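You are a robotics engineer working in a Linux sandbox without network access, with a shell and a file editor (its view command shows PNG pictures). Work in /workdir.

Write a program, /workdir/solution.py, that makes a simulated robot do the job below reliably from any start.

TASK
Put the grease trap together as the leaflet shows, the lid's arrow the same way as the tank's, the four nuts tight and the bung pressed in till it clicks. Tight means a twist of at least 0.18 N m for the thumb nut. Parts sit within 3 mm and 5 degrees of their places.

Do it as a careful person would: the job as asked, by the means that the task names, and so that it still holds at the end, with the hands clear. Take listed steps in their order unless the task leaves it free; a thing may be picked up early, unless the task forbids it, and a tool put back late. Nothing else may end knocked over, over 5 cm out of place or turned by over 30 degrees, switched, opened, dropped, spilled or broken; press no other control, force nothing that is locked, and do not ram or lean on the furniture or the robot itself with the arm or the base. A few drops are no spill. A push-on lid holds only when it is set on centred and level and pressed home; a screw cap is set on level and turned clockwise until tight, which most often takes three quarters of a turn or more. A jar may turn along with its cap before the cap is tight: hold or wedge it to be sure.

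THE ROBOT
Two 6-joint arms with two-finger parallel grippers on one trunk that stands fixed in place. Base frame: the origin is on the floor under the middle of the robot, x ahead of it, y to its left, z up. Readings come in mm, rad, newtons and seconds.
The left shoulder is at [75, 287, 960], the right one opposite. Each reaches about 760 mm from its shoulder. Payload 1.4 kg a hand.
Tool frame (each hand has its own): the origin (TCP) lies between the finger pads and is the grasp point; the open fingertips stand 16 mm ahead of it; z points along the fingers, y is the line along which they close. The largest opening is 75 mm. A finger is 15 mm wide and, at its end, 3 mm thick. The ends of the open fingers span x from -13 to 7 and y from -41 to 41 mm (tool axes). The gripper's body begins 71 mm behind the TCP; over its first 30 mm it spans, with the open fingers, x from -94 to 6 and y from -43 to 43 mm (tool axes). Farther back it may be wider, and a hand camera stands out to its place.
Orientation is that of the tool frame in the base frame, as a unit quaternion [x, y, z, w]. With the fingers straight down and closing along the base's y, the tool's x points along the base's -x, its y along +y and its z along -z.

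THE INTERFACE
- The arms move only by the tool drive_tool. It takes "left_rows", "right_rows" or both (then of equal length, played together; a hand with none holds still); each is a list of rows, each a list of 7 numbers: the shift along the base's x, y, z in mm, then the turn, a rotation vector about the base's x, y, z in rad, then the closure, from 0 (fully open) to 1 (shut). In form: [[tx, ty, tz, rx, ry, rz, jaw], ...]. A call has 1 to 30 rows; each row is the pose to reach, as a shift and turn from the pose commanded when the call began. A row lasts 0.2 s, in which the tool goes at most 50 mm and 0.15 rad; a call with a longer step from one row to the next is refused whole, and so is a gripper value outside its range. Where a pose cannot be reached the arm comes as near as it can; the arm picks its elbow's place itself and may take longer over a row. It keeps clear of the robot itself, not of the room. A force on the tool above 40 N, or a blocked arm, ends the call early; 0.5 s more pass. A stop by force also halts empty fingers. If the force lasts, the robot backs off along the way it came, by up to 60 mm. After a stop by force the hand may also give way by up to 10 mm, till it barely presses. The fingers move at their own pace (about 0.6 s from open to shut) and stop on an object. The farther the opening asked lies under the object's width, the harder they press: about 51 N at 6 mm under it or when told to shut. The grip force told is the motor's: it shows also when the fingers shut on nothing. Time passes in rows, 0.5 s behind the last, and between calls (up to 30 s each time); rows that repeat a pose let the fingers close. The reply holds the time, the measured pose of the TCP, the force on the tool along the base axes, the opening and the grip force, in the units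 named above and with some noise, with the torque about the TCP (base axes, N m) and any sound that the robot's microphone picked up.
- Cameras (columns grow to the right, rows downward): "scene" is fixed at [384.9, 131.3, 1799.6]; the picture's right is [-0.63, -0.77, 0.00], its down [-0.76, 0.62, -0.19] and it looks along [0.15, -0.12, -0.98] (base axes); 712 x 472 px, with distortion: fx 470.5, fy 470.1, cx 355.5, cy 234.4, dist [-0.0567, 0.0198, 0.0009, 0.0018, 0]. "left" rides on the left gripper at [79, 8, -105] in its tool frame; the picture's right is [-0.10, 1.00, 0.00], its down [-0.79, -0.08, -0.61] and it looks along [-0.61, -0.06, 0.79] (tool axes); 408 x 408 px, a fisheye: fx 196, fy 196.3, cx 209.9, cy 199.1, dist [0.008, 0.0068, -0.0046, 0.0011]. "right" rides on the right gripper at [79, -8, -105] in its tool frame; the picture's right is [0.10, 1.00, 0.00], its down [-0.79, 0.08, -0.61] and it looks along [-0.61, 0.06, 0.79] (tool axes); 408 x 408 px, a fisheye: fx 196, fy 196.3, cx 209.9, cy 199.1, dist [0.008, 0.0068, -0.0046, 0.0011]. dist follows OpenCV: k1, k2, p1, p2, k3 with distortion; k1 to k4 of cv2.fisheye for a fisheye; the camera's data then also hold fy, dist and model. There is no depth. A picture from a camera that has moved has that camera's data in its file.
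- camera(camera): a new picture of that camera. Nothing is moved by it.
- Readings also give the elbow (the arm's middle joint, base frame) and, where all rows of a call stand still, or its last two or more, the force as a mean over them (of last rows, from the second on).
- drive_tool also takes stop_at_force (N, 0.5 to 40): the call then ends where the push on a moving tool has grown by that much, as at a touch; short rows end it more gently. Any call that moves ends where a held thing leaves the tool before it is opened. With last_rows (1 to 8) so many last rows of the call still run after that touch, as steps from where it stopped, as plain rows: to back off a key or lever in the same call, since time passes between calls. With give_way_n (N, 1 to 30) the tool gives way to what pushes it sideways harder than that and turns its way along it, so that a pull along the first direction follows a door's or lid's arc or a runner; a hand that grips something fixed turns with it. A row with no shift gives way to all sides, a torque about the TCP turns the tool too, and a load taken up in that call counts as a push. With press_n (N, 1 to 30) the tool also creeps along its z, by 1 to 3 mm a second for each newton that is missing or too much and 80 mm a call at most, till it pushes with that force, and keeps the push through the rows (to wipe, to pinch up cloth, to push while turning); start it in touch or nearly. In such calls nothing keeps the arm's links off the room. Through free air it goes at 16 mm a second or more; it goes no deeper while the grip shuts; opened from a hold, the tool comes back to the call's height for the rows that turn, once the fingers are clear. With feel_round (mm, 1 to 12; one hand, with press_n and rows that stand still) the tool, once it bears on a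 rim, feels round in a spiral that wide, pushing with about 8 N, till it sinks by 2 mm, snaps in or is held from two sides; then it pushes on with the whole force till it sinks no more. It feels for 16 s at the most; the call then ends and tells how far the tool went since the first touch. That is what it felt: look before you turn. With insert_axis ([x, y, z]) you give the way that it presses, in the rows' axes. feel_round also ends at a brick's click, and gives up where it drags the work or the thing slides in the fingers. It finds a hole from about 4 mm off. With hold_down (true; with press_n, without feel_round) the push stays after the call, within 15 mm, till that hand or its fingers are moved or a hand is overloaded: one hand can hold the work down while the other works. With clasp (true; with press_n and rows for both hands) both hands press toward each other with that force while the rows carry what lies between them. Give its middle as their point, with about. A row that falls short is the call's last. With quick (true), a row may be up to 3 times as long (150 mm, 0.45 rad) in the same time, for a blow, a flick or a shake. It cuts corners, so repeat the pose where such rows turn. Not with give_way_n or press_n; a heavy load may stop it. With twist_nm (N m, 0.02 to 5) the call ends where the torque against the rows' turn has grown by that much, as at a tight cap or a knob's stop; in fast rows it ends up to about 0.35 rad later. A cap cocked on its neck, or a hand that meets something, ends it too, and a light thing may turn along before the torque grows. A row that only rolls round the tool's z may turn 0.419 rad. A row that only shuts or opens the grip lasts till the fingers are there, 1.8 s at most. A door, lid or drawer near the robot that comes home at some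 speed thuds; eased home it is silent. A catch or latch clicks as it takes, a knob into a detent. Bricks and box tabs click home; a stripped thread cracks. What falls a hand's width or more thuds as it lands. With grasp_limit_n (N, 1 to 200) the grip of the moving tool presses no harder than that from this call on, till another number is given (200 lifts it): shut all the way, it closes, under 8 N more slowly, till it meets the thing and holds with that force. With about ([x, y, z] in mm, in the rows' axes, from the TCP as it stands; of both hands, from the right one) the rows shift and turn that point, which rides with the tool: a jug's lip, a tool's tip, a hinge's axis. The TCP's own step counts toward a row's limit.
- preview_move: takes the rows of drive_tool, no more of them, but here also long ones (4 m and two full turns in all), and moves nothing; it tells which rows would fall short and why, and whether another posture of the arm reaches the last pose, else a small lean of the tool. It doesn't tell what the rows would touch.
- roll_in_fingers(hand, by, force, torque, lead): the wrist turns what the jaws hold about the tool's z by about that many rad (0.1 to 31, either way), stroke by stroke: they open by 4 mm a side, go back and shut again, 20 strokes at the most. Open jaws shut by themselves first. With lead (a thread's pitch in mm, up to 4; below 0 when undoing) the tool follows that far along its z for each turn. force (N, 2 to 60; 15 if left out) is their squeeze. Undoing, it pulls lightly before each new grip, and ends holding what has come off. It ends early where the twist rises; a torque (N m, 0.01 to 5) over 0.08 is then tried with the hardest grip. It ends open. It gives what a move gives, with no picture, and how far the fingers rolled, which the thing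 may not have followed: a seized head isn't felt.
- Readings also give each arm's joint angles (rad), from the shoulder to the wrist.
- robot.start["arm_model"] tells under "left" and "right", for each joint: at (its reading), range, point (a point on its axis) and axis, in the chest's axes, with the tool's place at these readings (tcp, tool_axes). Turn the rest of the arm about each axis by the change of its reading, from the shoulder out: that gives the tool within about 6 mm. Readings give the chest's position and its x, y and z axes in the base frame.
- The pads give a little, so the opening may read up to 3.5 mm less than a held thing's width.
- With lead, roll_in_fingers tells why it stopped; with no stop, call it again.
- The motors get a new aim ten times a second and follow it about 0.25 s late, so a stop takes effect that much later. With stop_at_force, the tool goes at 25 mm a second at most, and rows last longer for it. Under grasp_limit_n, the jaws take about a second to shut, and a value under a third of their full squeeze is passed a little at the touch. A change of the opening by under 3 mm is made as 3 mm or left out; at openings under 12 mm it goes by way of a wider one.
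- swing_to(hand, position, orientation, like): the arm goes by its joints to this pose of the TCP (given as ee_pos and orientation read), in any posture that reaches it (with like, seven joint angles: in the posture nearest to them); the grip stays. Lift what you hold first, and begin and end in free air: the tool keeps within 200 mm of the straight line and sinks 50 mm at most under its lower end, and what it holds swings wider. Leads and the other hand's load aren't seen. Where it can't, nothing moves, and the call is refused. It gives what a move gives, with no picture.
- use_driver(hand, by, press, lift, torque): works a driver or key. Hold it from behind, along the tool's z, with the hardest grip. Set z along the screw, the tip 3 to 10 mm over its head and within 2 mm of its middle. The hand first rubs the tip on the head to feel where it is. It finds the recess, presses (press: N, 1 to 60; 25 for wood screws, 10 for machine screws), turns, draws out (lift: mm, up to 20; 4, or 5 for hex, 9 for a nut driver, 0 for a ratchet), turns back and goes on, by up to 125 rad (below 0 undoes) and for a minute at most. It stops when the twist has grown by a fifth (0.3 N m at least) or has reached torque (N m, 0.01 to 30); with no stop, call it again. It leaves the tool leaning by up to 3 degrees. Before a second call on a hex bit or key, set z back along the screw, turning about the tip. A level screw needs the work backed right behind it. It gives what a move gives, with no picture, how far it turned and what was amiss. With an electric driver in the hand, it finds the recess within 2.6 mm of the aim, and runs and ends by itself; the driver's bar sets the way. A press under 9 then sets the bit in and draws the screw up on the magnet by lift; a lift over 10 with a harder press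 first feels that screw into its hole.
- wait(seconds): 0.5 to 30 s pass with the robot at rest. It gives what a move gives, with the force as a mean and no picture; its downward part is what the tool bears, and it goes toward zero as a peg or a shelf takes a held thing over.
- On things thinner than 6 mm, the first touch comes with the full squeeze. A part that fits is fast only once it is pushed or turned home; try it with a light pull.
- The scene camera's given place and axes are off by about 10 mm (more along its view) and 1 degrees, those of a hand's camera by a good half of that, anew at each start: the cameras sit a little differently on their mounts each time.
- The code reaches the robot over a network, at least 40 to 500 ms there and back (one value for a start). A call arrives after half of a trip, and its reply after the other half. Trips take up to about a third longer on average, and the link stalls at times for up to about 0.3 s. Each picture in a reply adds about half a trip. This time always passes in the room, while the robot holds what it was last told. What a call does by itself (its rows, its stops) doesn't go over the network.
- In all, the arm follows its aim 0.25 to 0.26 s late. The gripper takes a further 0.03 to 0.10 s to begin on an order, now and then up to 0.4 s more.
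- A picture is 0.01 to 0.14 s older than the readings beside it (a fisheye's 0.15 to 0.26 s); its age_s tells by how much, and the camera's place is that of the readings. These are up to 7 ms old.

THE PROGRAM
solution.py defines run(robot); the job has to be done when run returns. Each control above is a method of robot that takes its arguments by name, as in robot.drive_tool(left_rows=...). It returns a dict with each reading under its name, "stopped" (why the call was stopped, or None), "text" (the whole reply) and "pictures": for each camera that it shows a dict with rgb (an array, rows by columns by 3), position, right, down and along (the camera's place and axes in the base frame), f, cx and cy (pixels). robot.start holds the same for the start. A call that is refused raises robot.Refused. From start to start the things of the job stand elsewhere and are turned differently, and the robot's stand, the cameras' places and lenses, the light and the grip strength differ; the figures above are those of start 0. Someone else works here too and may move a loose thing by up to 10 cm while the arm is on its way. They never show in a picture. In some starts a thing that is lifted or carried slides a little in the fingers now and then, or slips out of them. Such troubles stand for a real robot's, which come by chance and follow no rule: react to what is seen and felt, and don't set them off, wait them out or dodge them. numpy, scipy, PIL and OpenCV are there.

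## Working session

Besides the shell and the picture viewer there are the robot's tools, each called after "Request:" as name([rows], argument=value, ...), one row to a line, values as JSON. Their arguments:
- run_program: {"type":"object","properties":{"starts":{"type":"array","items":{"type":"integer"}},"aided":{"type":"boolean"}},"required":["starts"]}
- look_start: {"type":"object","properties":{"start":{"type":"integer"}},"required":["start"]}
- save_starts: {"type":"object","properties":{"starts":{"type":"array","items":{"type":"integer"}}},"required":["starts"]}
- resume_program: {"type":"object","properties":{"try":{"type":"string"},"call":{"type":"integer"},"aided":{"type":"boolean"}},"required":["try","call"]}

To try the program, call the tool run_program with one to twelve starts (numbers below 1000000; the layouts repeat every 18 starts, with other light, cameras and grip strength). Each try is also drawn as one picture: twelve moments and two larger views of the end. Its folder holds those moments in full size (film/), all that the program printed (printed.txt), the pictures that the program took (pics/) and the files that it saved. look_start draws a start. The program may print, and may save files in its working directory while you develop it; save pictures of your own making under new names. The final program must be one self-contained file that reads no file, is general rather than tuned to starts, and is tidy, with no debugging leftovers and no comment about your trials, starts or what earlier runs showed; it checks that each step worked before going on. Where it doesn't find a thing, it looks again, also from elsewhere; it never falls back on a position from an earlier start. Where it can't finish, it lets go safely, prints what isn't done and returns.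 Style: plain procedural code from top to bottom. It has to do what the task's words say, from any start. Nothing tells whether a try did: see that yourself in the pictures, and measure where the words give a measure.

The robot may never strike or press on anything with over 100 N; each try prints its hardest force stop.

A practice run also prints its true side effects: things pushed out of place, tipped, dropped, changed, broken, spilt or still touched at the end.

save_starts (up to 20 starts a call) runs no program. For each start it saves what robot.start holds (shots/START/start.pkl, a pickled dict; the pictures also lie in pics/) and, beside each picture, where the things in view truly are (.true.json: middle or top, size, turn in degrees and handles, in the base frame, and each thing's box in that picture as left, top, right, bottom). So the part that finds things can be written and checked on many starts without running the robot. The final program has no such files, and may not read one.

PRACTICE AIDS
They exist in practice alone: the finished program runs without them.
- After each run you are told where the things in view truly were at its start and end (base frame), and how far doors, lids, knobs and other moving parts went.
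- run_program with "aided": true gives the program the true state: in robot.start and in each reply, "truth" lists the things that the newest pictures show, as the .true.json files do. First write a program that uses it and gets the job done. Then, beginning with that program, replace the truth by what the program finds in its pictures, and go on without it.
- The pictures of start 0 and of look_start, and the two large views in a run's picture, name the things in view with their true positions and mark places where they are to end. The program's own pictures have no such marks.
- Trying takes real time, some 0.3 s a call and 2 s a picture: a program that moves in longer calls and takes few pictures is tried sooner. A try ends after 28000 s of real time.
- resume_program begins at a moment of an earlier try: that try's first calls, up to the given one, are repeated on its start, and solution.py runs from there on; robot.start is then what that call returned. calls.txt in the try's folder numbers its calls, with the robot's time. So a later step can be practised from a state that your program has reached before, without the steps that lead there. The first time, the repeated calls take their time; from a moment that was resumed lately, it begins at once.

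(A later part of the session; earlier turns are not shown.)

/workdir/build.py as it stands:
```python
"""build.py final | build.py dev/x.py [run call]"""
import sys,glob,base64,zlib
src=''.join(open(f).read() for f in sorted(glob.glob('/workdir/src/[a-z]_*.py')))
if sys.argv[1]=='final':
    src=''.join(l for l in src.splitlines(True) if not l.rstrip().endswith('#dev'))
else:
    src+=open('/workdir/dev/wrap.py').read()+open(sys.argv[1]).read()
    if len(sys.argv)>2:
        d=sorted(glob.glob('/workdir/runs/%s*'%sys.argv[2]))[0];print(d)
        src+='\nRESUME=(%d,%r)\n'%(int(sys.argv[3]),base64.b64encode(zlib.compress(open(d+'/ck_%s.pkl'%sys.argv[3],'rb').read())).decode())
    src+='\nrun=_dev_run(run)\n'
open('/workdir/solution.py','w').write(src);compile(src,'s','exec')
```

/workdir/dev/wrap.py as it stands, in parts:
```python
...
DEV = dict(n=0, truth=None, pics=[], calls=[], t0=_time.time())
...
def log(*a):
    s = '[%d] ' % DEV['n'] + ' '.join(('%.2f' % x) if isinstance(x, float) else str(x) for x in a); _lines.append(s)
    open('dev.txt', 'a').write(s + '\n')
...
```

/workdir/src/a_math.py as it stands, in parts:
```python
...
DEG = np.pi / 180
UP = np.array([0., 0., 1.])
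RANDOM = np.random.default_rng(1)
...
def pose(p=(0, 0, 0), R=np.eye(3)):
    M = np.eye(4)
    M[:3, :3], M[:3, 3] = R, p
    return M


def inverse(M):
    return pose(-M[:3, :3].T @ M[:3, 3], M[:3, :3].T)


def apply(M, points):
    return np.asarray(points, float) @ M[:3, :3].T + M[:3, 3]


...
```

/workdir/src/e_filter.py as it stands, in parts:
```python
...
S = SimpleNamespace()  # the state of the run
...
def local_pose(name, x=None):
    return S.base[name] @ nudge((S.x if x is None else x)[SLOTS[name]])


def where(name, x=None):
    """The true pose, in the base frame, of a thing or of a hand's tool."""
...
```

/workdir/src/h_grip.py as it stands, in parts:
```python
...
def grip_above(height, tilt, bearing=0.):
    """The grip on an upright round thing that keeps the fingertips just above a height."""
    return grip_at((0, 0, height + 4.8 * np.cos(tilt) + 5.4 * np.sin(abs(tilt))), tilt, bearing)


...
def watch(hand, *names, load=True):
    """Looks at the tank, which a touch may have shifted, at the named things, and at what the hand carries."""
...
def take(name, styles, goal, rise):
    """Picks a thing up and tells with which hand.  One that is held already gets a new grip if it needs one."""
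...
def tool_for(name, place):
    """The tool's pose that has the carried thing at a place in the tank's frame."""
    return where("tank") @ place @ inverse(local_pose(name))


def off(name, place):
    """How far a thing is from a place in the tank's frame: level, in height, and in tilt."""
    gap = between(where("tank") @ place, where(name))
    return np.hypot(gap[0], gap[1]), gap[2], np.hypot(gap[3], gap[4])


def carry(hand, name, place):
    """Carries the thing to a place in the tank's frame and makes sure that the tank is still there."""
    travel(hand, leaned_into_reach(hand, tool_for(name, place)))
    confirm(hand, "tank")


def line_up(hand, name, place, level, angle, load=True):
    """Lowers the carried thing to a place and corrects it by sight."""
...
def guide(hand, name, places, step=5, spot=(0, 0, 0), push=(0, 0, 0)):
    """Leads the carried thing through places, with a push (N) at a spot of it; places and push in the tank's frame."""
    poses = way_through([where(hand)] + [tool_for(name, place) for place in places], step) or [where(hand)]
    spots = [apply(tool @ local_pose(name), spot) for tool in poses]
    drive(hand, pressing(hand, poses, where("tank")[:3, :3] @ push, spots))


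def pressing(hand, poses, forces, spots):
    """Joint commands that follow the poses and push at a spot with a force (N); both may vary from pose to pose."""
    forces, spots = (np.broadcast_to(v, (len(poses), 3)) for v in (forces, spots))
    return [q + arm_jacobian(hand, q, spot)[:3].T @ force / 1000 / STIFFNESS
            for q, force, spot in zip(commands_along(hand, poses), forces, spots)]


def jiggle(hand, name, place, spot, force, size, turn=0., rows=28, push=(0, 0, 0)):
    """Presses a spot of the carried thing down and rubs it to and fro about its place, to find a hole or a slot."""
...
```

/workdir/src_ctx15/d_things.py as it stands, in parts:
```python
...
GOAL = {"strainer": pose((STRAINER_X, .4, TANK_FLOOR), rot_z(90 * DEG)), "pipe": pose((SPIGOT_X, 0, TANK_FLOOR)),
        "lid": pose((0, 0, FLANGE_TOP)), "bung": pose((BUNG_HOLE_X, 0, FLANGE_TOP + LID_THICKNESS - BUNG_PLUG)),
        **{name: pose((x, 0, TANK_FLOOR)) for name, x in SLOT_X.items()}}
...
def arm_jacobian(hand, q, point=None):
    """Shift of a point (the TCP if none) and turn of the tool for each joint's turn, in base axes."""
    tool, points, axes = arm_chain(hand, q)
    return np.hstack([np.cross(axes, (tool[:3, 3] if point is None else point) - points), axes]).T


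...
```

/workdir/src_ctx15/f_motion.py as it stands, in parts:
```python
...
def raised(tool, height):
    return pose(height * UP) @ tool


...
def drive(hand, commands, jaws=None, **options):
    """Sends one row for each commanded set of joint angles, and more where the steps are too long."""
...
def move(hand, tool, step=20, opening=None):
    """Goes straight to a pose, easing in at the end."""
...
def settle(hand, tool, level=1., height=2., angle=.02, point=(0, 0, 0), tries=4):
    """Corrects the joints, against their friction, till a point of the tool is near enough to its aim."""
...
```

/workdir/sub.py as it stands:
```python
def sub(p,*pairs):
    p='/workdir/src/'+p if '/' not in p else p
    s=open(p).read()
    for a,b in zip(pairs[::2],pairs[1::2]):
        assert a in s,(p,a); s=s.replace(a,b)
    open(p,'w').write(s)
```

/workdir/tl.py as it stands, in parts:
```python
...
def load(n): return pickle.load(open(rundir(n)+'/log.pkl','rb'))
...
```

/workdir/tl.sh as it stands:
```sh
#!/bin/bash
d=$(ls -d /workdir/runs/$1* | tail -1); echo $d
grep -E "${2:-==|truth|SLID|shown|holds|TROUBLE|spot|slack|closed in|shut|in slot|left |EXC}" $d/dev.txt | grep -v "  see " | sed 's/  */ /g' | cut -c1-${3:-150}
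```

```bash
cd /workdir && grep -n "def press_home" -A40 src/i_steps.py | grep "#dev" | cut -c1-260; python3 - <<'E'
import pickle,numpy as np
np.set_printoptions(precision=2,suppress=True,linewidth=200)
L=pickle.load(open('/workdir/runs/080_start240/log.pkl','rb'))
for c in L['calls']:
    o=c['out']
    if o.get('stopped') and 'blocked' in o['stopped']: n0=c['n'];break
for c in L['calls']:
    if n0-18<=c['n']<=n0+2:
        o=c['out'];print(c['n'],c['name'],len(c['k'].get('right_rows',[])),np.array(c['k'].get('right_rows',[[0]])[-1]),o['right_ee_pos'],o['right_contact_force'],o['right_joint angles'],o.get('heard'),(o['stopped'] or '')[:20])
E
```

```text
386-        log("press", force, np.array(off(name, place)), *rd(hand))  #dev
400-        place = place @ pose(DEV.get('bung_off', (0, 0, 0)))  #dev
1030 drive_tool 1 [ 1.87  1.25 -2.06  0.01 -0.   -0.02  1.  ] [569.8, -115.2, 916.4] [-5.3, -1.5, 0.4] [0.346, 0.661, 0.0, 1.283, 0.55, 1.529, -0.126] None 
1031 drive_tool 1 [ 1.02 -0.64 15.84 -0.   -0.03  0.01  1.  ] [570.9, -114.6, 917.5] [-0.4, 0.4, -1.2] [0.346, 0.661, 0.0, 1.283, 0.545, 1.531, -0.133] None 
1032 drive_tool 1 [ 0.35 -2.35 -1.87 -0.    0.   -0.03  1.  ] [571.7, -116.1, 918.2] [6.6, 2.5, 0.1] [0.344, 0.66, 0.0, 1.285, 0.543, 1.538, -0.122] None 
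1033 drive_tool 1 [ -1.5    0.28 -13.84  -0.     0.03  -0.01   1.  ] [571.8, -116.4, 916.8] [1.1, 0.5, 0.5] [0.344, 0.661, 0.0, 1.286, 0.539, 1.539, -0.11] None 
1034 drive_tool 2 [ -7.69   1.01 -21.08  -0.02   0.03   0.03   1.  ] [568.4, -115.0, 908.7] [3.3, 0.8, 7.0] [0.349, 0.663, 0.0, 1.311, 0.524, 1.539, -0.117] None 
1036 drive_tool 2 [-16.42  -4.3  -23.1   -0.02   0.08  -0.     1.  ] [569.2, -113.9, 906.4] [3.3, 0.9, 8.9] [0.349, 0.663, 0.0, 1.325, 0.499, 1.536, -0.117] None 
1038 drive_tool 2 [-14.09  -3.1  -15.16  -0.02   0.08  -0.     1.  ] [568.9, -113.5, 905.0] [-1.0, -1.3, 8.4] [0.349, 0.674, 0.0, 1.309, 0.518, 1.534, -0.113] None 
1040 drive_tool 2 [-17.07  -4.07 -15.14  -0.02   0.06  -0.     1.  ] [567.3, -113.1, 902.4] [4.1, -0.2, 12.9] [0.351, 0.672, 0.0, 1.318, 0.513, 1.534, -0.112] None 
1042 drive_tool 2 [-4.21 -0.65 -2.89 -0.01  0.03  0.    1.  ] [566.9, -113.3, 901.8] [0.0, -1.2, 10.0] [0.351, 0.674, 0.0, 1.319, 0.515, 1.532, -0.112] None 
1044 drive_tool 2 [-8.61 -2.02 -6.74 -0.01  0.04 -0.    1.  ] [566.6, -113.1, 901.1] [0.2, 0.1, 12.0] [0.351, 0.674, 0.0, 1.319, 0.515, 1.532, -0.11] None 
1046 drive_tool 2 [-9.91 -3.13 -8.4  -0.01  0.04  0.    1.  ] [566.2, -113.0, 900.5] [3.2, -0.7, 14.1] [0.351, 0.675, 0.0, 1.318, 0.517, 1.531, -0.11] None 
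1048 drive_tool 2 [-8.95 -2.57 -7.82 -0.01  0.04 -0.    1.  ] [570.4, -114.5, 906.0] [0.4, 0.2, 4.2] [0.347, 0.67, 0.0, 1.312, 0.51, 1.538, -0.112] None stopped in row 2 (ri
1049 drive_tool 4 [ 8.61 -5.42 39.23  0.   -0.05 -0.01  1.  ] [572.0, -117.1, 923.9] [-0.8, -0.4, -1.2] [0.342, 0.661, 0.0, 1.258, 0.572, 1.539, -0.113] None 
1050 drive_tool 1 [-9.68  8.77  3.79  0.    0.03  0.04  1.  ] [565.4, -114.2, 928.5] [4.5, 1.0, -0.7] [0.349, 0.656, 0.0, 1.236, 0.621, 1.527, -0.119] None 
```

```bash
cd /workdir && cat > s72.py <<'E'
import glob,re,sys,os,numpy as np,pickle
for d in sorted(glob.glob('runs/0[5-9]*')):
    if int(d[5:8])<int(sys.argv[1]) or not os.path.exists(d+'/dev.txt'): continue
    t=open(d+'/dev.txt').read()
    P=re.findall(r'\] press (\d+) \[(.*?)\] F \[(.*?)\] T .*? lag \[(.*?)\]',t)
    if not P: continue
    f=[int(p[0]) for p in P];l=P[-1]
    plan=re.findall(r'plan bung \S+ (\w+) lean \S+ \[.*?\] (\S+)',t)
    print(d[5:],plan[-1],'n',len(f),'tries',f.count(1),'last',l[0],'Fz',l[2].split()[2],'lag',np.array(l[3].split(),float)[1:4].round(),'blocked' if 'was blocked' in t else '')
E
python3 s72.py 58 | cut -c1-130
```

```text
058_start144 ('right', '30.00') n 11 tries 2 last 16 Fz 14.6 lag [ 89.  65. 123.] 
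058_start145 ('left', '0.00') n 6 tries 1 last 16 Fz 14.4 lag [72. 63. -5.] 
058_start146 ('left', '15.00') n 6 tries 1 last 16 Fz 13.8 lag [96. 36. 25.] 
058_start147 ('left', '0.00') n 6 tries 1 last 16 Fz 15.3 lag [99. 34. 10.] 
058_start148 ('left', '5.00') n 6 tries 1 last 16 Fz 14.9 lag [ 84.  50. -35.] 
058_start149 ('right', '40.00') n 4 tries 1 last 12 Fz 12.6 lag [ 89.  48. 118.] 
058_start150 ('right', '30.00') n 6 tries 1 last 16 Fz 14.7 lag [109.  57. 154.] 
058_start151 ('left', '0.00') n 7 tries 1 last 18 Fz 15.7 lag [107.  23. -28.] 
058_start152 ('left', '20.00') n 6 tries 1 last 16 Fz 15.2 lag [84. 65. 56.] 
058_start153 ('right', '30.00') n 6 tries 1 last 16 Fz 13.6 lag [ 95.  76. 111.] 
058_start154 ('left', '0.00') n 6 tries 1 last 16 Fz 15.1 lag [78. 48. 20.] 
058_start155 ('right', '0.00') n 6 tries 1 last 16 Fz 14.6 lag [88. 33.  5.] 
059_start156 ('left', '0.00') n 6 tries 1 last 16 Fz 14.3 lag [76. 46. -2.] 
059_start157 ('left', '0.00') n 7 tries 1 last 18 Fz 14.1 lag [ 88.  43. -10.] 
059_start158 ('left', '20.00') n 4 tries 1 last 12 Fz 11.5 lag [82. 33. 43.] 
059_start159 ('left', '0.00') n 5 tries 1 last 14 Fz 15.3 lag [ 73.  48. -23.] 
059_start160 ('left', '20.00') n 7 tries 1 last 18 Fz 15.1 lag [90. 69. 87.] 
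059_start161 ('left', '10.00') n 5 tries 1 last 14 Fz 15.2 lag [ 76.  58. -14.] 
059_start162 ('right', '30.00') n 7 tries 1 last 18 Fz 13.7 lag [110.  59. 154.] 
059_start167 ('right', '35.00') n 5 tries 1 last 14 Fz 13.8 lag [101.  46. 118.] 
059_start168 ('right', '30.00') n 12 tries 2 last 18 Fz 13.8 lag [108.  63. 179.] 
059_start171 ('right', '30.00') n 11 tries 2 last 16 Fz 15.8 lag [ 98.  68. 106.] 
059_start173 ('right', '0.00') n 16 tries 3 last 16 Fz 15.5 lag [ 63.  67. -16.] 
059_start176 ('left', '20.00') n 6 tries 1 last 16 Fz 16. lag [102.  38.  36.] 
060_start178 ('left', '20.00') n 6 tries 1 last 16 Fz 15.1 lag [95. 48. 57.] 
060_start179 ('left', '10.00') n 6 tries 1 last 16 Fz 14.2 lag [79. 66. 22.] 
060_start180 ('right', '30.00') n 6 tries 1 last 16 Fz 12.9 lag [77. 84. 97.] 
060_start181 ('left', '0.00') n 6 tries 1 last 16 Fz 13.7 lag [76. 60. -9.] 
060_start182 ('left', '15.00') n 7 tries 1 last 18 Fz 14.5 lag [107.  42.  46.] 
060_start185 ('right', '35.00') n 6 tries 1 last 16 Fz 16.8 lag [ 93.  75. 156.] 
060_start186 ('right', '30.00') n 7 tries 1 last 18 Fz 15.1 lag [ 96.  61. 153.] 
060_start188 ('left', '20.00') n 5 tries 1 last 14 Fz 15.4 lag [99. 50. 55.] 
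060_start191 ('right', '0.00') n 5 tries 1 last 14 Fz 13.2 lag [ 85.  38. -15.] 
060_start194 ('left', '20.00') n 5 tries 1 last 14 Fz 14.4 lag [85. 65. 57.] 
074_start195 ('left', '0.00') n 6 tries 1 last 16 Fz 13.3 lag [ 73.  51. -29.] 
074_start196 ('left', '20.00') n 6 tries 1 last 16 Fz 15.9 lag [84. 71. 64.] 
074_start197 ('left', '0.00') n 7 tries 1 last 18 Fz 15.3 lag [ 75.  73. -18.] 
074_start198 ('right', '30.00') n 7 tries 1 last 18 Fz 14. lag [105.  58. 150.] 
074_start199 ('left', '0.00') n 6 tries 1 last 16 Fz 14.5 lag [ 84.  50. -18.] 
074_start200 ('left', '15.00') n 21 tries 4 last 16 Fz 15.8 lag [89. 45. 30.] 
074_start201 ('left', '15.00') n 6 tries 1 last 16 Fz 15.3 lag [85. 51. 34.] 
074_start203 ('right', '35.00') n 5 tries 1 last 14 Fz 14.1 lag [103.  47. 120.] 
074_start204 ('right', '30.00') n 8 tries 1 last 20 Fz 14.7 lag [108.  67. 192.] 
074_start205 ('left', '0.00') n 7 tries 1 last 18 Fz 14.5 lag [ 95.  32. -31.] 
077_start202 ('left', '0.00') n 5 tries 1 last 14 Fz 11.7 lag [ 86.  25. -18.] 
078_start206 ('left', '20.00') n 5 tries 1 last 14 Fz 12.4 lag [93. 39. 38.] 
078_start207 ('right', '30.00') n 56 tries 11 last 16 Fz 13.8 lag [ 83.  83. 114.] 
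078_start208 ('left', '0.00') n 6 tries 1 last 16 Fz 15.6 lag [95. 36. -2.] 
078_start209 ('right', '0.00') n 6 tries 1 last 16 Fz 15.1 lag [ 72.  51. -12.] 
078_start210 ('left', '0.00') n 6 tries 1 last 16 Fz 15.1 lag [78. 50. -8.] 
078_start211 ('left', '0.00') n 6 tries 1 last 16 Fz 13.5 lag [ 89.  40. -21.] 
078_start212 ('left', '20.00') n 6 tries 1 last 16 Fz 14.5 lag [91. 69. 44.] 
078_start213 ('left', '0.00') n 6 tries 1 last 16 Fz 16.4 lag [92. 43. -9.] 
078_start214 ('left', '20.00') n 5 tries 1 last 14 Fz 15.2 lag [77. 50. 55.] 
078_start215 ('left', '0.00') n 6 tries 1 last 16 Fz 14.9 lag [92. 39. -6.] 
078_start216 ('right', '30.00') n 7 tries 1 last 18 Fz 16.1 lag [ 97.  67. 145.] 
078_start217 ('left', '0.00') n 5 tries 1 last 14 Fz 12.7 lag [85. 35. 10.] 
080_start219 ('left', '15.00') n 5 tries 1 last 14 Fz 12.8 lag [84. 42.  4.] 
080_start230 ('left', '20.00') n 5 tries 1 last 14 Fz 16. lag [76. 63. 31.] 
080_start231 ('left', '0.00') n 6 tries 1 last 16 Fz 14.6 lag [80. 31. -6.] 
080_start232 ('left', '20.00') n 5 tries 1 last 14 Fz 14.6 lag [92. 43. 44.] 
080_start233 ('left', '0.00') n 6 tries 1 last 16 Fz 14.5 lag [82. 57. -4.] 
080_start234 ('right', '30.00') n 11 tries 2 last 16 Fz 14.1 lag [ 86.  74. 108.] 
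080_start235 ('left', '0.00') n 6 tries 1 last 16 Fz 14.9 lag [93. 44.  3.] 
080_start236 ('left', '15.00') n 5 tries 1 last 14 Fz 13.2 lag [85. 52. 13.] 
080_start237 ('left', '15.00') n 6 tries 1 last 16 Fz 14. lag [99. 38. 30.] 
080_start238 ('left', '0.00') n 6 tries 1 last 16 Fz 14.2 lag [ 91.  29. -37.] 
080_start239 ('right', '40.00') n 5 tries 1 last 14 Fz 14. lag [106.  42. 142.] 
080_start240 ('right', '40.00') n 54 tries 9 last 16 Fz 12.8 lag [ 94.  66. 204.] blocked
```

```bash
cd /workdir && cat > s73.py <<'E'
import sys,re,pickle,numpy as np,glob
np.set_printoptions(precision=1,suppress=True,linewidth=200)
for r in sys.argv[1:]:
    d=glob.glob('runs/%s*'%r)[0];t=open(d+'/dev.txt').read();L=pickle.load(open(d+'/log.pkl','rb'))
    P={p['n']:p for p in L['pics']};out=[];print('#',r)
    for n,f,o in re.findall(r'\[(\d+)\] press (\d+) \[(.*?)\]',t):
        n=int(n);s=''
        if f=='1':
            if out: print(' '.join(out))
            out=[];ns=[max(k for k in P if k<n),n]
        else: ns=[n]
        for m in ns:
            T=P[m]['truth'];b=[x for x in T if 'bung' in x['name']][0];l=[x for x in T if 'lid' in x['name']][0]
            a=np.radians(l['yaw']);v=np.array(b['centre'])-l['centre'];v=np.array([v[0]*np.cos(a)+v[1]*np.sin(a)-80,-v[0]*np.sin(a)+v[1]*np.cos(a),v[2]+4])
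            out.append('%s:(%.0f,%.0f,%.0f t%d)'%(f if m==n else 'pre',*v,b['tilt']))
    print(' '.join(out))
E
python3 s73.py 078_start207 080_start234 074_start200 059_start173 059_start168 059_start171 058_start144 | cut -c1-200
```

```text
# 078_start207
pre:(2,-3,14 t1) 1:(2,-5,6 t1) 5:(2,-4,6 t1) 9:(2,-4,5 t1) 12:(2,-3,5 t1) 14:(2,-3,5 t1)
pre:(0,-1,9 t2) 1:(-1,2,6 t0) 5:(-1,2,6 t0) 9:(-1,2,6 t0) 12:(-1,2,6 t1) 14:(-1,2,6 t0)
pre:(3,-6,14 t1) 1:(4,-6,6 t1) 5:(4,-6,6 t2) 9:(3,-6,6 t1) 12:(3,-5,6 t1) 14:(3,-5,6 t1)
pre:(3,0,19 t1) 1:(3,-1,6 t1) 5:(2,-1,6 t1) 9:(2,0,6 t1) 12:(2,0,5 t1) 14:(2,0,5 t1)
pre:(-1,-4,14 t1) 1:(-0,-7,6 t2) 5:(-0,-6,6 t2) 9:(-0,-6,5 t2) 12:(-0,-6,5 t2) 14:(-0,-5,5 t2)
pre:(4,-2,12 t2) 1:(3,-5,6 t2) 5:(3,-5,6 t2) 9:(3,-5,6 t1) 12:(3,-5,6 t1) 14:(3,-4,6 t2)
pre:(0,-2,11 t2) 1:(2,-3,6 t2) 5:(2,-3,6 t2) 9:(1,-3,5 t2) 12:(0,-2,5 t1) 14:(0,-2,5 t2)
pre:(3,-3,11 t1) 1:(2,-4,6 t1) 5:(2,-4,6 t1) 9:(2,-3,6 t1) 12:(2,-3,5 t1) 14:(2,-3,5 t1)
pre:(-1,-1,15 t1) 1:(3,-5,6 t1) 5:(2,-4,6 t1) 9:(2,-4,5 t2) 12:(2,-4,5 t2) 14:(2,-3,5 t2)
pre:(2,-5,15 t1) 1:(3,-6,6 t1) 5:(3,-6,6 t1) 9:(3,-6,6 t1) 12:(3,-6,6 t1) 14:(3,-6,6 t1)
pre:(2,-1,14 t2) 1:(0,-0,6 t1) 5:(0,-0,6 t1) 9:(0,-0,5 t1) 12:(0,-0,3 t1) 14:(0,-0,3 t1) 16:(0,-0,3 t1)
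# 080_start234
pre:(-1,-2,9 t1) 1:(1,-3,6 t1) 5:(1,-3,6 t1) 9:(1,-3,6 t1) 12:(1,-3,5 t1) 14:(1,-2,5 t1)
pre:(-3,0,15 t1) 1:(-1,1,6 t0) 5:(-1,1,6 t1) 9:(-1,1,5 t1) 12:(-1,1,3 t1) 14:(-1,1,3 t1) 16:(-1,1,3 t1)
# 074_start200
pre:(-1,1,9 t1) 1:(-3,-2,6 t1) 5:(-3,-2,6 t1) 9:(-3,-2,6 t1) 12:(-3,-2,6 t0) 14:(-2,-1,6 t0)
pre:(-3,2,13 t1) 1:(-5,1,6 t0) 5:(-5,2,6 t0) 9:(-5,2,6 t0) 12:(-5,2,6 t0) 14:(-5,2,6 t0)
pre:(-1,-3,13 t0) 1:(-2,-3,6 t0) 5:(-2,-3,6 t0) 9:(-2,-3,6 t0) 12:(-2,-3,6 t0) 14:(-1,-3,5 t1)
pre:(-1,2,11 t1) 1:(-2,2,6 t0) 5:(-2,2,6 t0) 9:(0,1,5 t1) 12:(0,1,3 t1) 14:(0,1,3 t1) 16:(0,1,2 t1)
# 059_start173
pre:(0,-0,9 t1) 1:(-1,2,6 t0) 5:(-1,2,6 t0) 9:(-1,2,6 t0) 12:(-1,2,6 t0) 14:(0,2,5 t1)
pre:(-3,4,12 t3) 1:(-2,4,6 t0) 5:(-2,4,6 t0) 9:(-2,4,6 t0) 12:(-2,4,6 t0) 14:(-2,4,5 t1)
pre:(1,-2,11 t1) 1:(0,-0,6 t0) 5:(0,-0,5 t0) 9:(0,-0,4 t0) 12:(0,-0,3 t0) 14:(0,-0,3 t0) 16:(0,-0,3 t0)
# 059_start168
pre:(-1,-2,12 t0) 1:(2,-5,6 t1) 5:(2,-5,6 t1) 9:(2,-5,6 t2) 12:(2,-5,6 t1) 14:(2,-5,6 t1)
pre:(-1,-1,8 t0) 1:(-1,-0,7 t0) 5:(-1,-0,5 t1) 9:(-1,-0,5 t1) 12:(-1,-0,4 t1) 14:(-1,-0,3 t1) 16:(-1,-0,3 t1) 18:(-1,-0,3 t1)
# 059_start171
pre:(1,-2,12 t0) 1:(2,-5,6 t0) 5:(2,-5,6 t0) 9:(2,-4,6 t1) 12:(2,-4,6 t0) 14:(1,-3,5 t1)
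pre:(-2,-1,12 t1) 1:(0,-1,5 t1) 5:(0,-1,5 t1) 9:(0,-1,5 t1) 12:(0,-1,3 t1) 14:(0,-1,3 t1) 16:(0,-1,2 t1)
# 058_start144
pre:(1,-2,13 t0) 1:(3,-4,6 t1) 5:(3,-4,6 t1) 9:(3,-4,6 t1) 12:(2,-4,6 t1) 14:(2,-4,6 t1)
pre:(-1,-1,8 t1) 1:(0,-1,6 t0) 5:(0,-1,5 t1) 9:(0,-1,5 t1) 12:(0,-1,3 t1) 14:(0,-1,3 t1) 16:(0,-1,2 t1)
```

```bash
cd /workdir && ./tl.sh 080_start240 "plan bung|== done near left|== took bung|== round bung" 220 | head -4; sed -n '/^def press_home/,/^# ---/p' src/i_steps.py | cut -c1-170; sed -n '/^_att0/,$p' dev/wrap.py dev/full.py | head -30; tail -20 dev/wrap.py | cut -c1-200; grep -n "RESUME\|resumed" src/*.py dev/full.py | cut -c1-200
```

```text
/workdir/runs/080_start240
[960] == done near left nut t=1633 real=1397
[960] plan bung 11.29 right lean 0.0 [ 0. 0. 20.] 35.00 take reach/room 130 6.50 short 0 leave reach/room [67, 55] 5.80
[973] == round bung t=1653 real=1407
def press_home(hand, name, place):
    """Presses the bung down harder and harder while it sinks; tells whether it has snapped in."""
    heights = []
    for force in (1, 5, 9, 12, 14, 16, 18, 20, 22, 24):
        drive(hand, pressing(hand, [tool_for(name, raised(place, 1))] * 2, -force * UP, where(name)[:3, 3]))
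        if S.reply.get("heard"):
            return True
        watch(hand, load=False)
        heights.append(off(name, place)[1])
        log("press", force, np.array(off(name, place)), *rd(hand))  #dev
        if force > 13 and heights[1] - heights[-1] < 1.2:
            break
    return heights[1] - heights[-1] > 4.2


def fit_bung(name):
    """Sets the bung on its hole and presses it in; if it does not give, tries again a little aside."""
    goal = GOAL[name]
    styles = [(grip_above(13, tilt * DEG), .15 * tilt) for tilt in range(0, 41, 5)]
    hand = take(name, styles, goal, 30)
    carry(hand, name, raised(goal, 32))
    for k in range(7):
        place = goal @ pose(rot_z(2.5 * k) @ (2.4 * min(k, 1), 0, 0))
        place = place @ pose(DEV.get('bung_off', (0, 0, 0)))  #dev
        line_up(hand, name, raised(place, 10), .5, .02)
        if press_home(hand, name, place):
            break
        move(hand, raised(where(hand), 9), 4)
    else:
        raise Trouble("the bung does not click in")
    leave_thing(hand, name, 25)
    put(name, "tank", where("tank") @ goal, (1, 1, 1.5, 1 * DEG, 1 * DEG, 1 * DEG))
    check_seat(hand, name, goal, level=4)


# ---------------------------------------------------------------- the job
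_att0=attempt
def attempt(what,*a):
    S.step=what; r=_att0(what,*a)
    if DEV.get('stop')==what: raise SystemExit
    return r
_ck0=checkpoint
def checkpoint(label):
    S.done=label.startswith('done '); _ck0(label)
    DEV['nt']=DEV.get('nt',0)+label.startswith('trouble')
    if DEV.get('stop')==label or DEV['nt']>=DEV.get('troubles',99): raise SystemExit
def resumed_at(robot,steps):
    if not resumed(robot): return 0
    return [s[0] for s in steps].index(S.step)+S.done
_begin0=begin
def begin(robot): return _begin0(robot) if RESUME is None else None
_res0=resumed
def resumed(robot):
    r=_res0(robot)
    if r and not hasattr(S,'closed'):
        S.closed=S.parent['lid']=='tank' and S.step!='lid'
        if S.closed: put('lid','tank',where('tank')@GOAL['lid'],np.zeros(6))
    if r and not hasattr(S,'jaws'):
        S.jaws=dict(JAWS); S.first_axes={k:where('board')[:3,:3] for k in S.drawn_from}
    return r
def trace(name):
    hand=S.parent[name]; c=apply(inverse(where('tank')@GOAL[name])@where(name),[(0,-60.8,0),(0,60.8,0)])+(0,0,18)
    log('  trace',c.ravel(),*rd(hand)[:2])
    if DEV.get('trace'): S.robot.camera(camera=hand); tell(name)
DEV['troubles']=7
    DEV['nt']=DEV.get('nt',0)+label.startswith('trouble')
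    if DEV.get('stop')==label or DEV['nt']>=DEV.get('troubles',99): raise SystemExit
def resumed_at(robot,steps):
    if not resumed(robot): return 0
    return [s[0] for s in steps].index(S.step)+S.done
_begin0=begin
def begin(robot): return _begin0(robot) if RESUME is None else None
_res0=resumed
def resumed(robot):
    r=_res0(robot)
    if r and not hasattr(S,'closed'):
        S.closed=S.parent['lid']=='tank' and S.step!='lid'
        if S.closed: put('lid','tank',where('tank')@GOAL['lid'],np.zeros(6))
    if r and not hasattr(S,'jaws'):
        S.jaws=dict(JAWS); S.first_axes={k:where('board')[:3,:3] for k in S.drawn_from}
    return r
def trace(name):
    hand=S.parent[name]; c=apply(inverse(where('tank')@GOAL[name])@where(name),[(0,-60.8,0),(0,60.8,0)])+(0,0,18)
    log('  trace',c.ravel(),*rd(hand)[:2])
    if DEV.get('trace'): S.robot.camera(camera=hand); tell(name)
src/i_steps.py:463:    steps = steps[resumed_at(robot, steps):]  #dev
```

```bash
cd /workdir && python3 - <<'E'
from sub import sub
sub('i_steps.py','''def press_home(hand, name, place):''','''def spare_wrist(hand, push, spot):
    """A push at a spot, slanted as far as it takes to keep the torque on the soft wrist under 1.5 N m."""
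    lever = arm_jacobian(hand, S.q[hand], spot)[:3, 3] / 1000
    level, excess = lever * (1, 1, 0), lever @ push - np.clip(lever @ push, -1.5, 1.5)
    return push - excess * level / (level @ level)


def press_home(hand, name, place):''',
'''        drive(hand, pressing(hand, [tool_for(name, raised(place, 1))] * 2, -force * UP, where(name)[:3, 3]))
        if S.reply.get("heard"):''','''        spot = where(name)[:3, 3]
        drive(hand, pressing(hand, [tool_for(name, raised(place, 1))] * 2, spare_wrist(hand, -force * UP, spot), spot))
        if S.reply.get("heard"):''',
'''        line_up(hand, name, raised(place, 10), .5, .02)
        if press_home''','''        line_up(hand, name, raised(place, 10), .5, .02)
        for _ in range(3):
            jiggle(hand, name, raised(place, 5), (0, 0, 0), 3, 1.5, rows=14)
            watch(hand, load=False)
            log("seat", np.array(off(name, place)))  #dev
            if off(name, place)[0] < 1.3:
                break
        if press_home''')
E
python3 build.py dev/full.py 080_start240 960
```

```text
/workdir/runs/080_start240
```

Request:
resume_program(try="080_start240", call=960, aided=true)

```text
start 240: the program ran to its end; ended at 1743 s after 78 calls; force stops 0; side effects: none; picture: runs/081_start240/film.png
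truly, at the start (base frame, mm): grease trap tank middle [584.0, -67.0, 818.0], turned -95.0 degrees; perforated screen middle [583.0, -358.0, 797.0], turned -95.0 degrees; arched baffle middle [592.0, -258.0, 798.0], turned -95.0 degrees; low weir middle [588.0, -308.0, 788.0], turned -95.0 degrees; crumb strainer middle [449.0, -271.0, 798.0], turned -5.0 degrees; outlet pipe middle [440.0, -381.0, 792.0], turned -95.0 degrees; trap lid middle [564.0, 198.0, 768.0], turned -5.0 degrees; thumb nut middle [448.0, 70.0, 761.0], turned -95.0 degrees; thumb nut middle [443.0, 10.0, 761.0], turned -95.0 degrees; thumb nut middle [438.0, -50.0, 761.0], turned -95.0 degrees; thumb nut middle [433.0, -109.0, 761.0], turned -95.0 degrees; inspection bung middle [428.0, -169.0, 765.0], turned -95.0 degrees; white parts board middle [542.0, -63.0, 754.0], turned -95.0 degrees
truly, at the end (base frame, mm): grease trap tank middle [577.0, -42.0, 818.0], turned -94.0 degrees; perforated screen middle [580.0, -8.0, 815.0], turned -94.0 degrees; low weir middle [575.0, -98.0, 806.0], turned -94.0 degrees; crumb strainer middle [581.0, 31.0, 816.0], turned -93.0 degrees; outlet pipe middle [572.0, -126.0, 810.0], turned -123.0 degrees; trap lid middle [578.0, -43.0, 881.0], turned -94.0 degrees; thumb nut middle [658.0, 60.0, 880.0], turned -160.0 degrees; thumb nut middle [511.0, 70.0, 880.0], turned -160.0 degrees; thumb nut middle [497.0, -145.0, 880.0], turned 163.0 degrees; thumb nut middle [644.0, -155.0, 880.0], turned -156.0 degrees; inspection bung middle [573.0, -123.0, 877.0], turned -78.0 degrees
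The grease trap is put together.
```

```bash
cd /workdir; ./tl.sh 081_start240 "seat|press|!!|TROUBLE" 150; python3 s73.py 081_start240
```

```text
/workdir/runs/081_start240
[990] seat [3.8 4.9 0. ]
[992] seat [3. 5.2 0. ]
[994] seat [3.4 5.1 0. ]
[996] press 1 [2.4 4.7 0. ] F [-1.6 0.4 4.6] T [-5. 15. -6.] open 16.60 grip 49.70 lag [-2.1 28.8 13.5 -5.1 12.8 -7. ]
[998] press 5 [2.2 4.8 0. ] F [ 0.4 -0.2 7.8] T [ 1. 17. 1.] open 16.60 grip 50.20 lag [ 0. 53.3 19.4 42.8 9.6 -4.8]
[1000] press 9 [2.3 4.4 0. ] F [-3.7 -0.6 8.5] T [ 4. 9. -1.] open 16.60 grip 50.20 lag [-1.2 76.1 26.4 86.5 6.9 -1.5]
[1002] press 12 [1.9 4.4 0. ] F [ 0.6 -0.7 13.2] T [ 1. 17. -1.] open 16.60 grip 50.00 lag [ 0.3 92.5 50.8 114.2 5.6 -0.4]
[1004] press 14 [1.6 4.2 0. ] F [-0.9 0.2 16.5] T [ 0. 17. -3.] open 16.60 grip 50.10 lag [ 3.1 104.7 58.2 128.3 3.8 0.7]
[1015] seat [1.3 5.1 0. ]
[1017] seat [1.4 4.7 0. ]
[1019] seat [1.6 4.6 0. ]
[1021] press 1 [1.4 4.6 0. ] F [-0.6 -0.6 6.4] T [ 2. 2. -3.] open 16.40 grip 50.20 lag [ 3.9 19.3 26.8 -11.6 -10.3 -3. ]
[1023] press 5 [1.3 3.9 0. ] F [ 0.1 -0.5 9. ] T [1. 2. 0.] open 16.40 grip 50.20 lag [ 2.6 46.1 39.1 37.5 -14.4 -3.2]
[1025] press 9 [1. 3. 0.] F [-0.7 -1.7 9.9] T [-3. 4. 0.] open 16.40 grip 50.30 lag [ 1.3 74. 45.8 91.1 -17.7 1.3]
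[1027] press 12 [1.4 2.5 0. ] F [ 0.5 -1.3 11.8] T [-3. 9. 6.] open 16.40 grip 50.10 lag [ 3. 85.5 47.1 116.8 -15.3 8.5]
[1029] press 14 [1.5 2. 0. ] F [ 3.1 -0.8 13.4] T [-2. 2. 3.] open 16.40 grip 50.50 lag [ 4.8 77.5 64.7 142.9 -20.1 11.2]
[1031] press 16 [1.5 1.8 0. ] F [-2.6 -2.4 14.5] T [ 3. -1. 1.] open 16.40 grip 49.70 lag [ 7.4 110.2 47.8 135.7 -22.9 7.4]
[1033] press 18 [1.5 1.7 0. ] F [-1.1 -2.2 14.8] T [-5. 5. -1.] open 16.40 grip 49.80 lag [ 7.8 104.7 60.8 133.1 -24.1 9.8]
[1034] !! heard: snap
# 081_start240
pre:(0,-3,6 t1) 1:(0,-3,6 t1) 5:(0,-2,6 t1) 9:(0,-2,6 t1) 12:(0,-2,5 t1) 14:(-1,-2,5 t1)
pre:(0,1,5 t1) 1:(0,1,5 t1) 5:(0,1,5 t1) 9:(0,1,4 t1) 12:(0,1,3 t1) 14:(0,1,3 t1) 16:(0,1,3 t1) 18:(0,1,2 t1)
```

```bash
cd /workdir && cat > dev/bung2.py <<'E'
DEV['troubles']=3
def fit_bung(name):
    goal = GOAL[name]
    styles = [(grip_above(13, tilt * DEG), .15 * tilt) for tilt in range(0, 41, 5)]
    hand = take(name, styles, goal, 30)
    carry(hand, name, raised(goal, 32))
    res={}
    for rep in range(5):
      for v in range(4):
        place = goal @ pose(np.r_[-2,-26,0]+np.r_[RANDOM.normal(0,2,2),0])
        line_up(hand, name, raised(place, 10), .5, .02)
        watch(hand, load=False);r=[off(name,place)[0]]
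        def touch(): drive(hand, pressing(hand, [tool_for(name, raised(place, 1))] * 2, -1 * UP, where(name)[:3, 3]))
        for i in range(3):
            gap=(place[:3,3]-apply(inverse(where('tank')),where(name)[:3,3]))*(1,1,0)
            if v==0: touch()
            if v==1: jiggle(hand, name, raised(place, 5), (0, 0, 0), 1, 2, rows=14)
            if v==2: jiggle(hand, name, raised(place, 5), (0, 0, 0), 2, 1.5, rows=14, push=.6*gap*(i>0))
            if v==3:
                if i==0: guide(hand,name,[raised(place,5)],1.5)
                else: settle(hand, tool_for(name, raised(place, 5)), .5, 2, .02, local_pose(name)[:3, 3])
            watch(hand, load=False);r.append(off(name,place)[0])
            if r[-1]<1: break
        h=off(name,place)[1]
        drive(hand, pressing(hand, [tool_for(name, raised(place, 1))] * 2, -5 * UP, where(name)[:3, 3]));watch(hand, load=False)
        log('VAR',v,np.array(r),'h',h,'after 5N',off(name,place)[0])
        move(hand, raised(where(hand), 12), 4)
    raise SystemExit
E
python3 build.py dev/bung2.py 080_start240 960
```

```text
/workdir/runs/080_start240
```

Request:
resume_program(try="080_start240", call=960, aided=true)

```text
start 240: the program ran to its end; ended at 2141 s after 436 calls; force stops 0; side effects: gt bung is still touched; picture: runs/082_start240/film.png
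truly, at the start (base frame, mm): grease trap tank middle [584.0, -67.0, 818.0], turned -95.0 degrees; perforated screen middle [583.0, -358.0, 797.0], turned -95.0 degrees; arched baffle middle [592.0, -258.0, 798.0], turned -95.0 degrees; low weir middle [588.0, -308.0, 788.0], turned -95.0 degrees; crumb strainer middle [449.0, -271.0, 798.0], turned -5.0 degrees; outlet pipe middle [440.0, -381.0, 792.0], turned -95.0 degrees; trap lid middle [564.0, 198.0, 768.0], turned -5.0 degrees; thumb nut middle [448.0, 70.0, 761.0], turned -95.0 degrees; thumb nut middle [443.0, 10.0, 761.0], turned -95.0 degrees; thumb nut middle [438.0, -50.0, 761.0], turned -95.0 degrees; thumb nut middle [433.0, -109.0, 761.0], turned -95.0 degrees; inspection bung middle [428.0, -169.0, 765.0], turned -95.0 degrees; white parts board middle [542.0, -63.0, 754.0], turned -95.0 degrees
truly, at the end (base frame, mm): grease trap tank middle [578.0, -42.0, 818.0], turned -94.0 degrees; trap lid middle [578.0, -43.0, 881.0], turned -94.0 degrees; thumb nut middle [658.0, 60.0, 880.0], turned -159.0 degrees; thumb nut middle [511.0, 70.0, 880.0], turned -159.0 degrees; thumb nut middle [497.0, -145.0, 880.0], turned 163.0 degrees; thumb nut middle [644.0, -155.0, 880.0], turned -155.0 degrees; inspection bung middle [541.0, -117.0, 890.0], turned -77.0 degrees; white parts board middle [542.0, -63.0, 754.0], turned -95.0 degrees; grease trap leaflet middle [879.0, -91.0, 873.0], turned -105.0 degrees
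EXC SystemExit()
```

```bash
cd /workdir; ./tl.sh 082_start240 "VAR|TROUBLE|Error" 150 | cut -d' ' -f2- | sort
```

```text
/workdir/runs/082_start240
VAR 0 [0.2 1. 0.5] h 4.95 after 5N 0.47
VAR 0 [0.2 2. 1.7 1.3] h 5.06 after 5N 1.58
VAR 0 [0.3 2. 1.5 1. ] h 5.16 after 5N 0.57
VAR 0 [0.5 3.1 1.6 0.9] h 5.06 after 5N 0.78
VAR 0 [0.6 2.6 1.9 1.7] h 5.17 after 5N 1.44
VAR 1 [0.1 2.4 1. ] h 5.42 after 5N 2.05
VAR 1 [0.4 1.3 1.2 0.9] h 6.73 after 5N 1.55
VAR 1 [0.4 1.7 2.1 1.9] h 5.33 after 5N 1.51
VAR 1 [0.5 2.4 1. ] h 5.23 after 5N 1.21
VAR 1 [0.6 0.5] h 5.48 after 5N 0.71
VAR 2 [ 0.2 3.9 11.1 17.3] h 5.24 after 5N 16.22
VAR 2 [ 1. 3.8 10.5 14.3] h 5.34 after 5N 13.07
VAR 2 [0.4 2.2 4.5 7.3] h 5.29 after 5N 7.00
VAR 2 [0.5 2.3 2.4 3.4] h 5.23 after 5N 3.11
VAR 2 [0.7 2.9 3.4 3.5] h 5.23 after 5N 3.15
VAR 3 [0.4 1.3 0.6] h 5.20 after 5N 0.85
VAR 3 [0.5 1. 0.8] h 5.12 after 5N 1.30
VAR 3 [0.6 1.3 0.8] h 5.22 after 5N 1.14
VAR 3 [0.8 2. 0.9] h 5.73 after 5N 1.68
VAR 3 [1.8 1.8 1.4 1.6] h 5.45 after 5N 1.70
```

```bash
cd /workdir && python3 - <<'E'
from sub import sub
sub('i_steps.py','''        for _ in range(3):
            jiggle(hand, name, raised(place, 5), (0, 0, 0), 3, 1.5, rows=14)
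            watch(hand, load=False)
            log("seat", np.array(off(name, place)))  #dev
            if off(name, place)[0] < 1.3:
                break
''','''        guide(hand, name, [raised(place, 5)], 1.5)
        line_up(hand, name, raised(place, 5), .7, .02, load=False)
        log("seat", np.array(off(name, place)))  #dev
''')
E
python3 build.py dev/full.py 080_start240 960
```

```text
/workdir/runs/080_start240
```

Request:
resume_program(try="080_start240", call=960, aided=true)

```text
start 240: the program ran to its end; ended at 1701 s after 52 calls; force stops 0; side effects: none; picture: runs/083_start240/film.png
truly, at the start (base frame, mm): grease trap tank middle [584.0, -67.0, 818.0], turned -95.0 degrees; perforated screen middle [583.0, -358.0, 797.0], turned -95.0 degrees; arched baffle middle [592.0, -258.0, 798.0], turned -95.0 degrees; low weir middle [588.0, -308.0, 788.0], turned -95.0 degrees; crumb strainer middle [449.0, -271.0, 798.0], turned -5.0 degrees; outlet pipe middle [440.0, -381.0, 792.0], turned -95.0 degrees; trap lid middle [564.0, 198.0, 768.0], turned -5.0 degrees; thumb nut middle [448.0, 70.0, 761.0], turned -95.0 degrees; thumb nut middle [443.0, 10.0, 761.0], turned -95.0 degrees; thumb nut middle [438.0, -50.0, 761.0], turned -95.0 degrees; thumb nut middle [433.0, -109.0, 761.0], turned -95.0 degrees; inspection bung middle [428.0, -169.0, 765.0], turned -95.0 degrees; white parts board middle [542.0, -63.0, 754.0], turned -95.0 degrees
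truly, at the end (base frame, mm): grease trap tank middle [577.0, -43.0, 818.0], turned -94.0 degrees; trap lid middle [578.0, -43.0, 881.0], turned -94.0 degrees; thumb nut middle [658.0, 60.0, 880.0], turned -160.0 degrees; thumb nut middle [511.0, 70.0, 880.0], turned -160.0 degrees; thumb nut middle [497.0, -145.0, 880.0], turned 163.0 degrees; thumb nut middle [644.0, -155.0, 880.0], turned -156.0 degrees; inspection bung middle [573.0, -123.0, 877.0], turned -79.0 degrees
The grease trap is put together.
```

```bash
cd /workdir && ./tl.sh 083_start240 "seat|press|!!|TROUBLE" 150; python3 s73.py 083_start240; echo; ./tl.sh 080_start234 "truth nut 1|twist|stroke|TROUBLE|== " 170 | tail -32 | head -26
```

```text
/workdir/runs/083_start240
[989] seat [0.6 5.1 0. ]
[991] press 1 [0.2 4.1 0. ] F [2.2 1.3 5.1] T [-5. 19. 1.] open 16.40 grip 50.00 lag [ -1. 18.1 30. -10.9 -0.5 3.4]
[993] press 5 [2.3 3. 0. ] F [ 0.2 -0.1 7.1] T [0. 6. 1.] open 16.40 grip 49.60 lag [-1.7 44. 28.9 58.8 -6.1 5.6]
[995] press 9 [2.1 2.7 0. ] F [-4.5 -1.6 7.6] T [ 2. -2. 2.] open 16.40 grip 49.70 lag [ -0. 67.9 31. 105.7 -5.2 2.6]
[997] press 12 [2.1 2.5 0. ] F [ 4.3 0.7 11. ] T [ 3. 4. -2.] open 16.40 grip 49.60 lag [ 2.1 67.8 56. 148.8 -1.7 4.1]
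[999] press 14 [2.1 1.1 0. ] F [-2.4 -1.1 12.1] T [ 1. -3. 3.] open 16.40 grip 50.10 lag [ 1.9 97.6 44.2 156. -3.5 4.2]
[1001] press 16 [2.2 1.2 0. ] F [ 3.3 -0.2 11.8] T [ 1. 2. -3.] open 16.40 grip 50.30 lag [ 2.4 82.1 58.8 162.4 -6.8 5.9]
[1003] press 18 [2.1 1. 0. ] F [ 1. 0.2 14.3] T [-4. -3. -1.] open 16.40 grip 50.20 lag [ 2.5 95. 60.6 165.3 -11.8 8. ]
[1005] press 20 [2.1 0.6 0. ] F [ 0. -0.3 15. ] T [5. 1. 0.] open 16.40 grip 49.60 lag [ 3.1 106.7 58.1 165.7 -13.6 11. ]
[1007] press 22 [2.1 0.4 0. ] F [ 0.1 -2.1 16.3] T [-3. 5. 2.] open 16.40 grip 49.50 lag [ 2.9 117.8 62.3 166.2 -15.7 6.4]
[1008] !! heard: snap
# 083_start240
pre:(1,-1,6 t2) 1:(1,-1,6 t2) 5:(0,1,5 t1) 9:(0,1,5 t1) 12:(0,1,4 t1) 14:(0,1,3 t1) 16:(0,1,3 t1) 18:(0,1,3 t1) 20:(0,1,3 t1) 22:(0,1,2 t1)

[857] truth nut 1 [-108.8 -78.8 135. ] yaw 27.00 tilt 0 | belief [-107.9 -74.9 134.9] yaw -0.9 tilt 0.1
[863] truth nut 1 [-108. -75.7 130. ] yaw 28.00 tilt 0 | belief [-107.1 -71.7 129.6] yaw 0.3 tilt 0.4
[865] truth nut 1 [-108.1 -73.7 125. ] yaw 28.00 tilt 0 | belief [-106.6 -71.2 124.7] yaw 0.2 tilt 0.3
[868] truth nut 1 [-108.1 -73.7 125. ] yaw 28.00 tilt 0 | belief [-108. -73.9 125.8] yaw -0.0 tilt 0.2
[868] == nut placed 3 t=1256 real=1189
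[868] stroke 20.00 70.00 -70.00
[875] truth nut 1 [-108.1 -73.7 125. ] yaw 28.00 tilt 0 | belief [-108.2 -74.1 125.9] yaw -0.0 tilt 0.2
[878] truth nut 1 [-108.1 -73.7 125. ] yaw 249.00 tilt 0 | belief [-108.4 -74.2 125.2] yaw -0.0 tilt 0.2
[881] truth nut 1 [-108.1 -73.7 124. ] yaw 109.00 tilt 0 | belief [-108.5 -74.2 124.7] yaw -0.0 tilt 0.3
[884] truth nut 1 [-108.1 -73.7 124. ] yaw -29.00 tilt 0 | belief [-108.5 -74.2 124.1] yaw -0.0 tilt 0.3
[887] truth nut 1 [-108.1 -73.7 123. ] yaw 191.00 tilt 0 | belief [-108.6 -74.2 123.8] yaw -0.1 tilt 0.3
[890] truth nut 1 [-108.1 -73.7 123. ] yaw 51.00 tilt 0 | belief [-108.6 -74.2 123.3] yaw -0.1 tilt 0.4
[893] truth nut 1 [-108.1 -73.7 123. ] yaw 272.00 tilt 0 | belief [-108.6 -74.2 122.9] yaw -0.1 tilt 0.4
[896] truth nut 1 [-108.1 -73.7 122. ] yaw 132.00 tilt 0 | belief [-108.7 -74.2 122.4] yaw -0.1 tilt 0.4
[899] truth nut 1 [-108.1 -73.7 122. ] yaw -8.00 tilt 0 | belief [-108.7 -74.2 121.9] yaw -0.1 tilt 0.4
[902] truth nut 1 [-108.1 -73.7 121. ] yaw 215.00 tilt 0 | belief [-108.7 -74.1 121.5] yaw -0.1 tilt 0.4
[905] truth nut 1 [-108.1 -73.7 121. ] yaw 76.00 tilt 0 | belief [-108.8 -74.1 121.2] yaw -0.1 tilt 0.4
[908] truth nut 1 [-108.1 -73.7 121. ] yaw -63.00 tilt 0 | belief [-108.8 -74.1 120.7] yaw -0.1 tilt 0.4
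[913] truth nut 1 [-108.1 -73.7 120. ] yaw 157.00 tilt 0 | belief [-108.8 -74.1 120.4] yaw -0.1 tilt 0.4
[916] truth nut 1 [-108.1 -73.7 120. ] yaw 17.00 tilt 0 | belief [-108.9 -74.1 119.9] yaw -0.0 tilt 0.4
[919] truth nut 1 [-108.1 -73.7 120. ] yaw -57.00 tilt 0 | belief [-108.9 -74. 119.5] yaw -0.0 tilt 0.4
[924] truth nut 1 [-108.1 -73.7 120. ] yaw 227.00 tilt 0 | belief [-108.9 -74. 119.3] yaw -0.0 tilt 0.5
[927] truth nut 1 [-108.1 -73.7 119. ] yaw 153.00 tilt 0 | belief [-108.9 -74. 119.2] yaw -0.0 tilt 0.5
[931] truth nut 1 [-108.1 -73.7 119. ] yaw 78.00 tilt 0 | belief [-109. -74. 119.] yaw -0.0 tilt 0.5
[934] truth nut 1 [-108.1 -73.7 119. ] yaw 11.00 tilt 0 | belief [-109. -74. 118.9] yaw 0.0 tilt 0.5
[937] truth nut 1 [-108.1 -73.7 119. ] yaw 1.00 tilt 0 | belief [-109. -73.9 118.8] yaw -0.0 tilt 0.5
```

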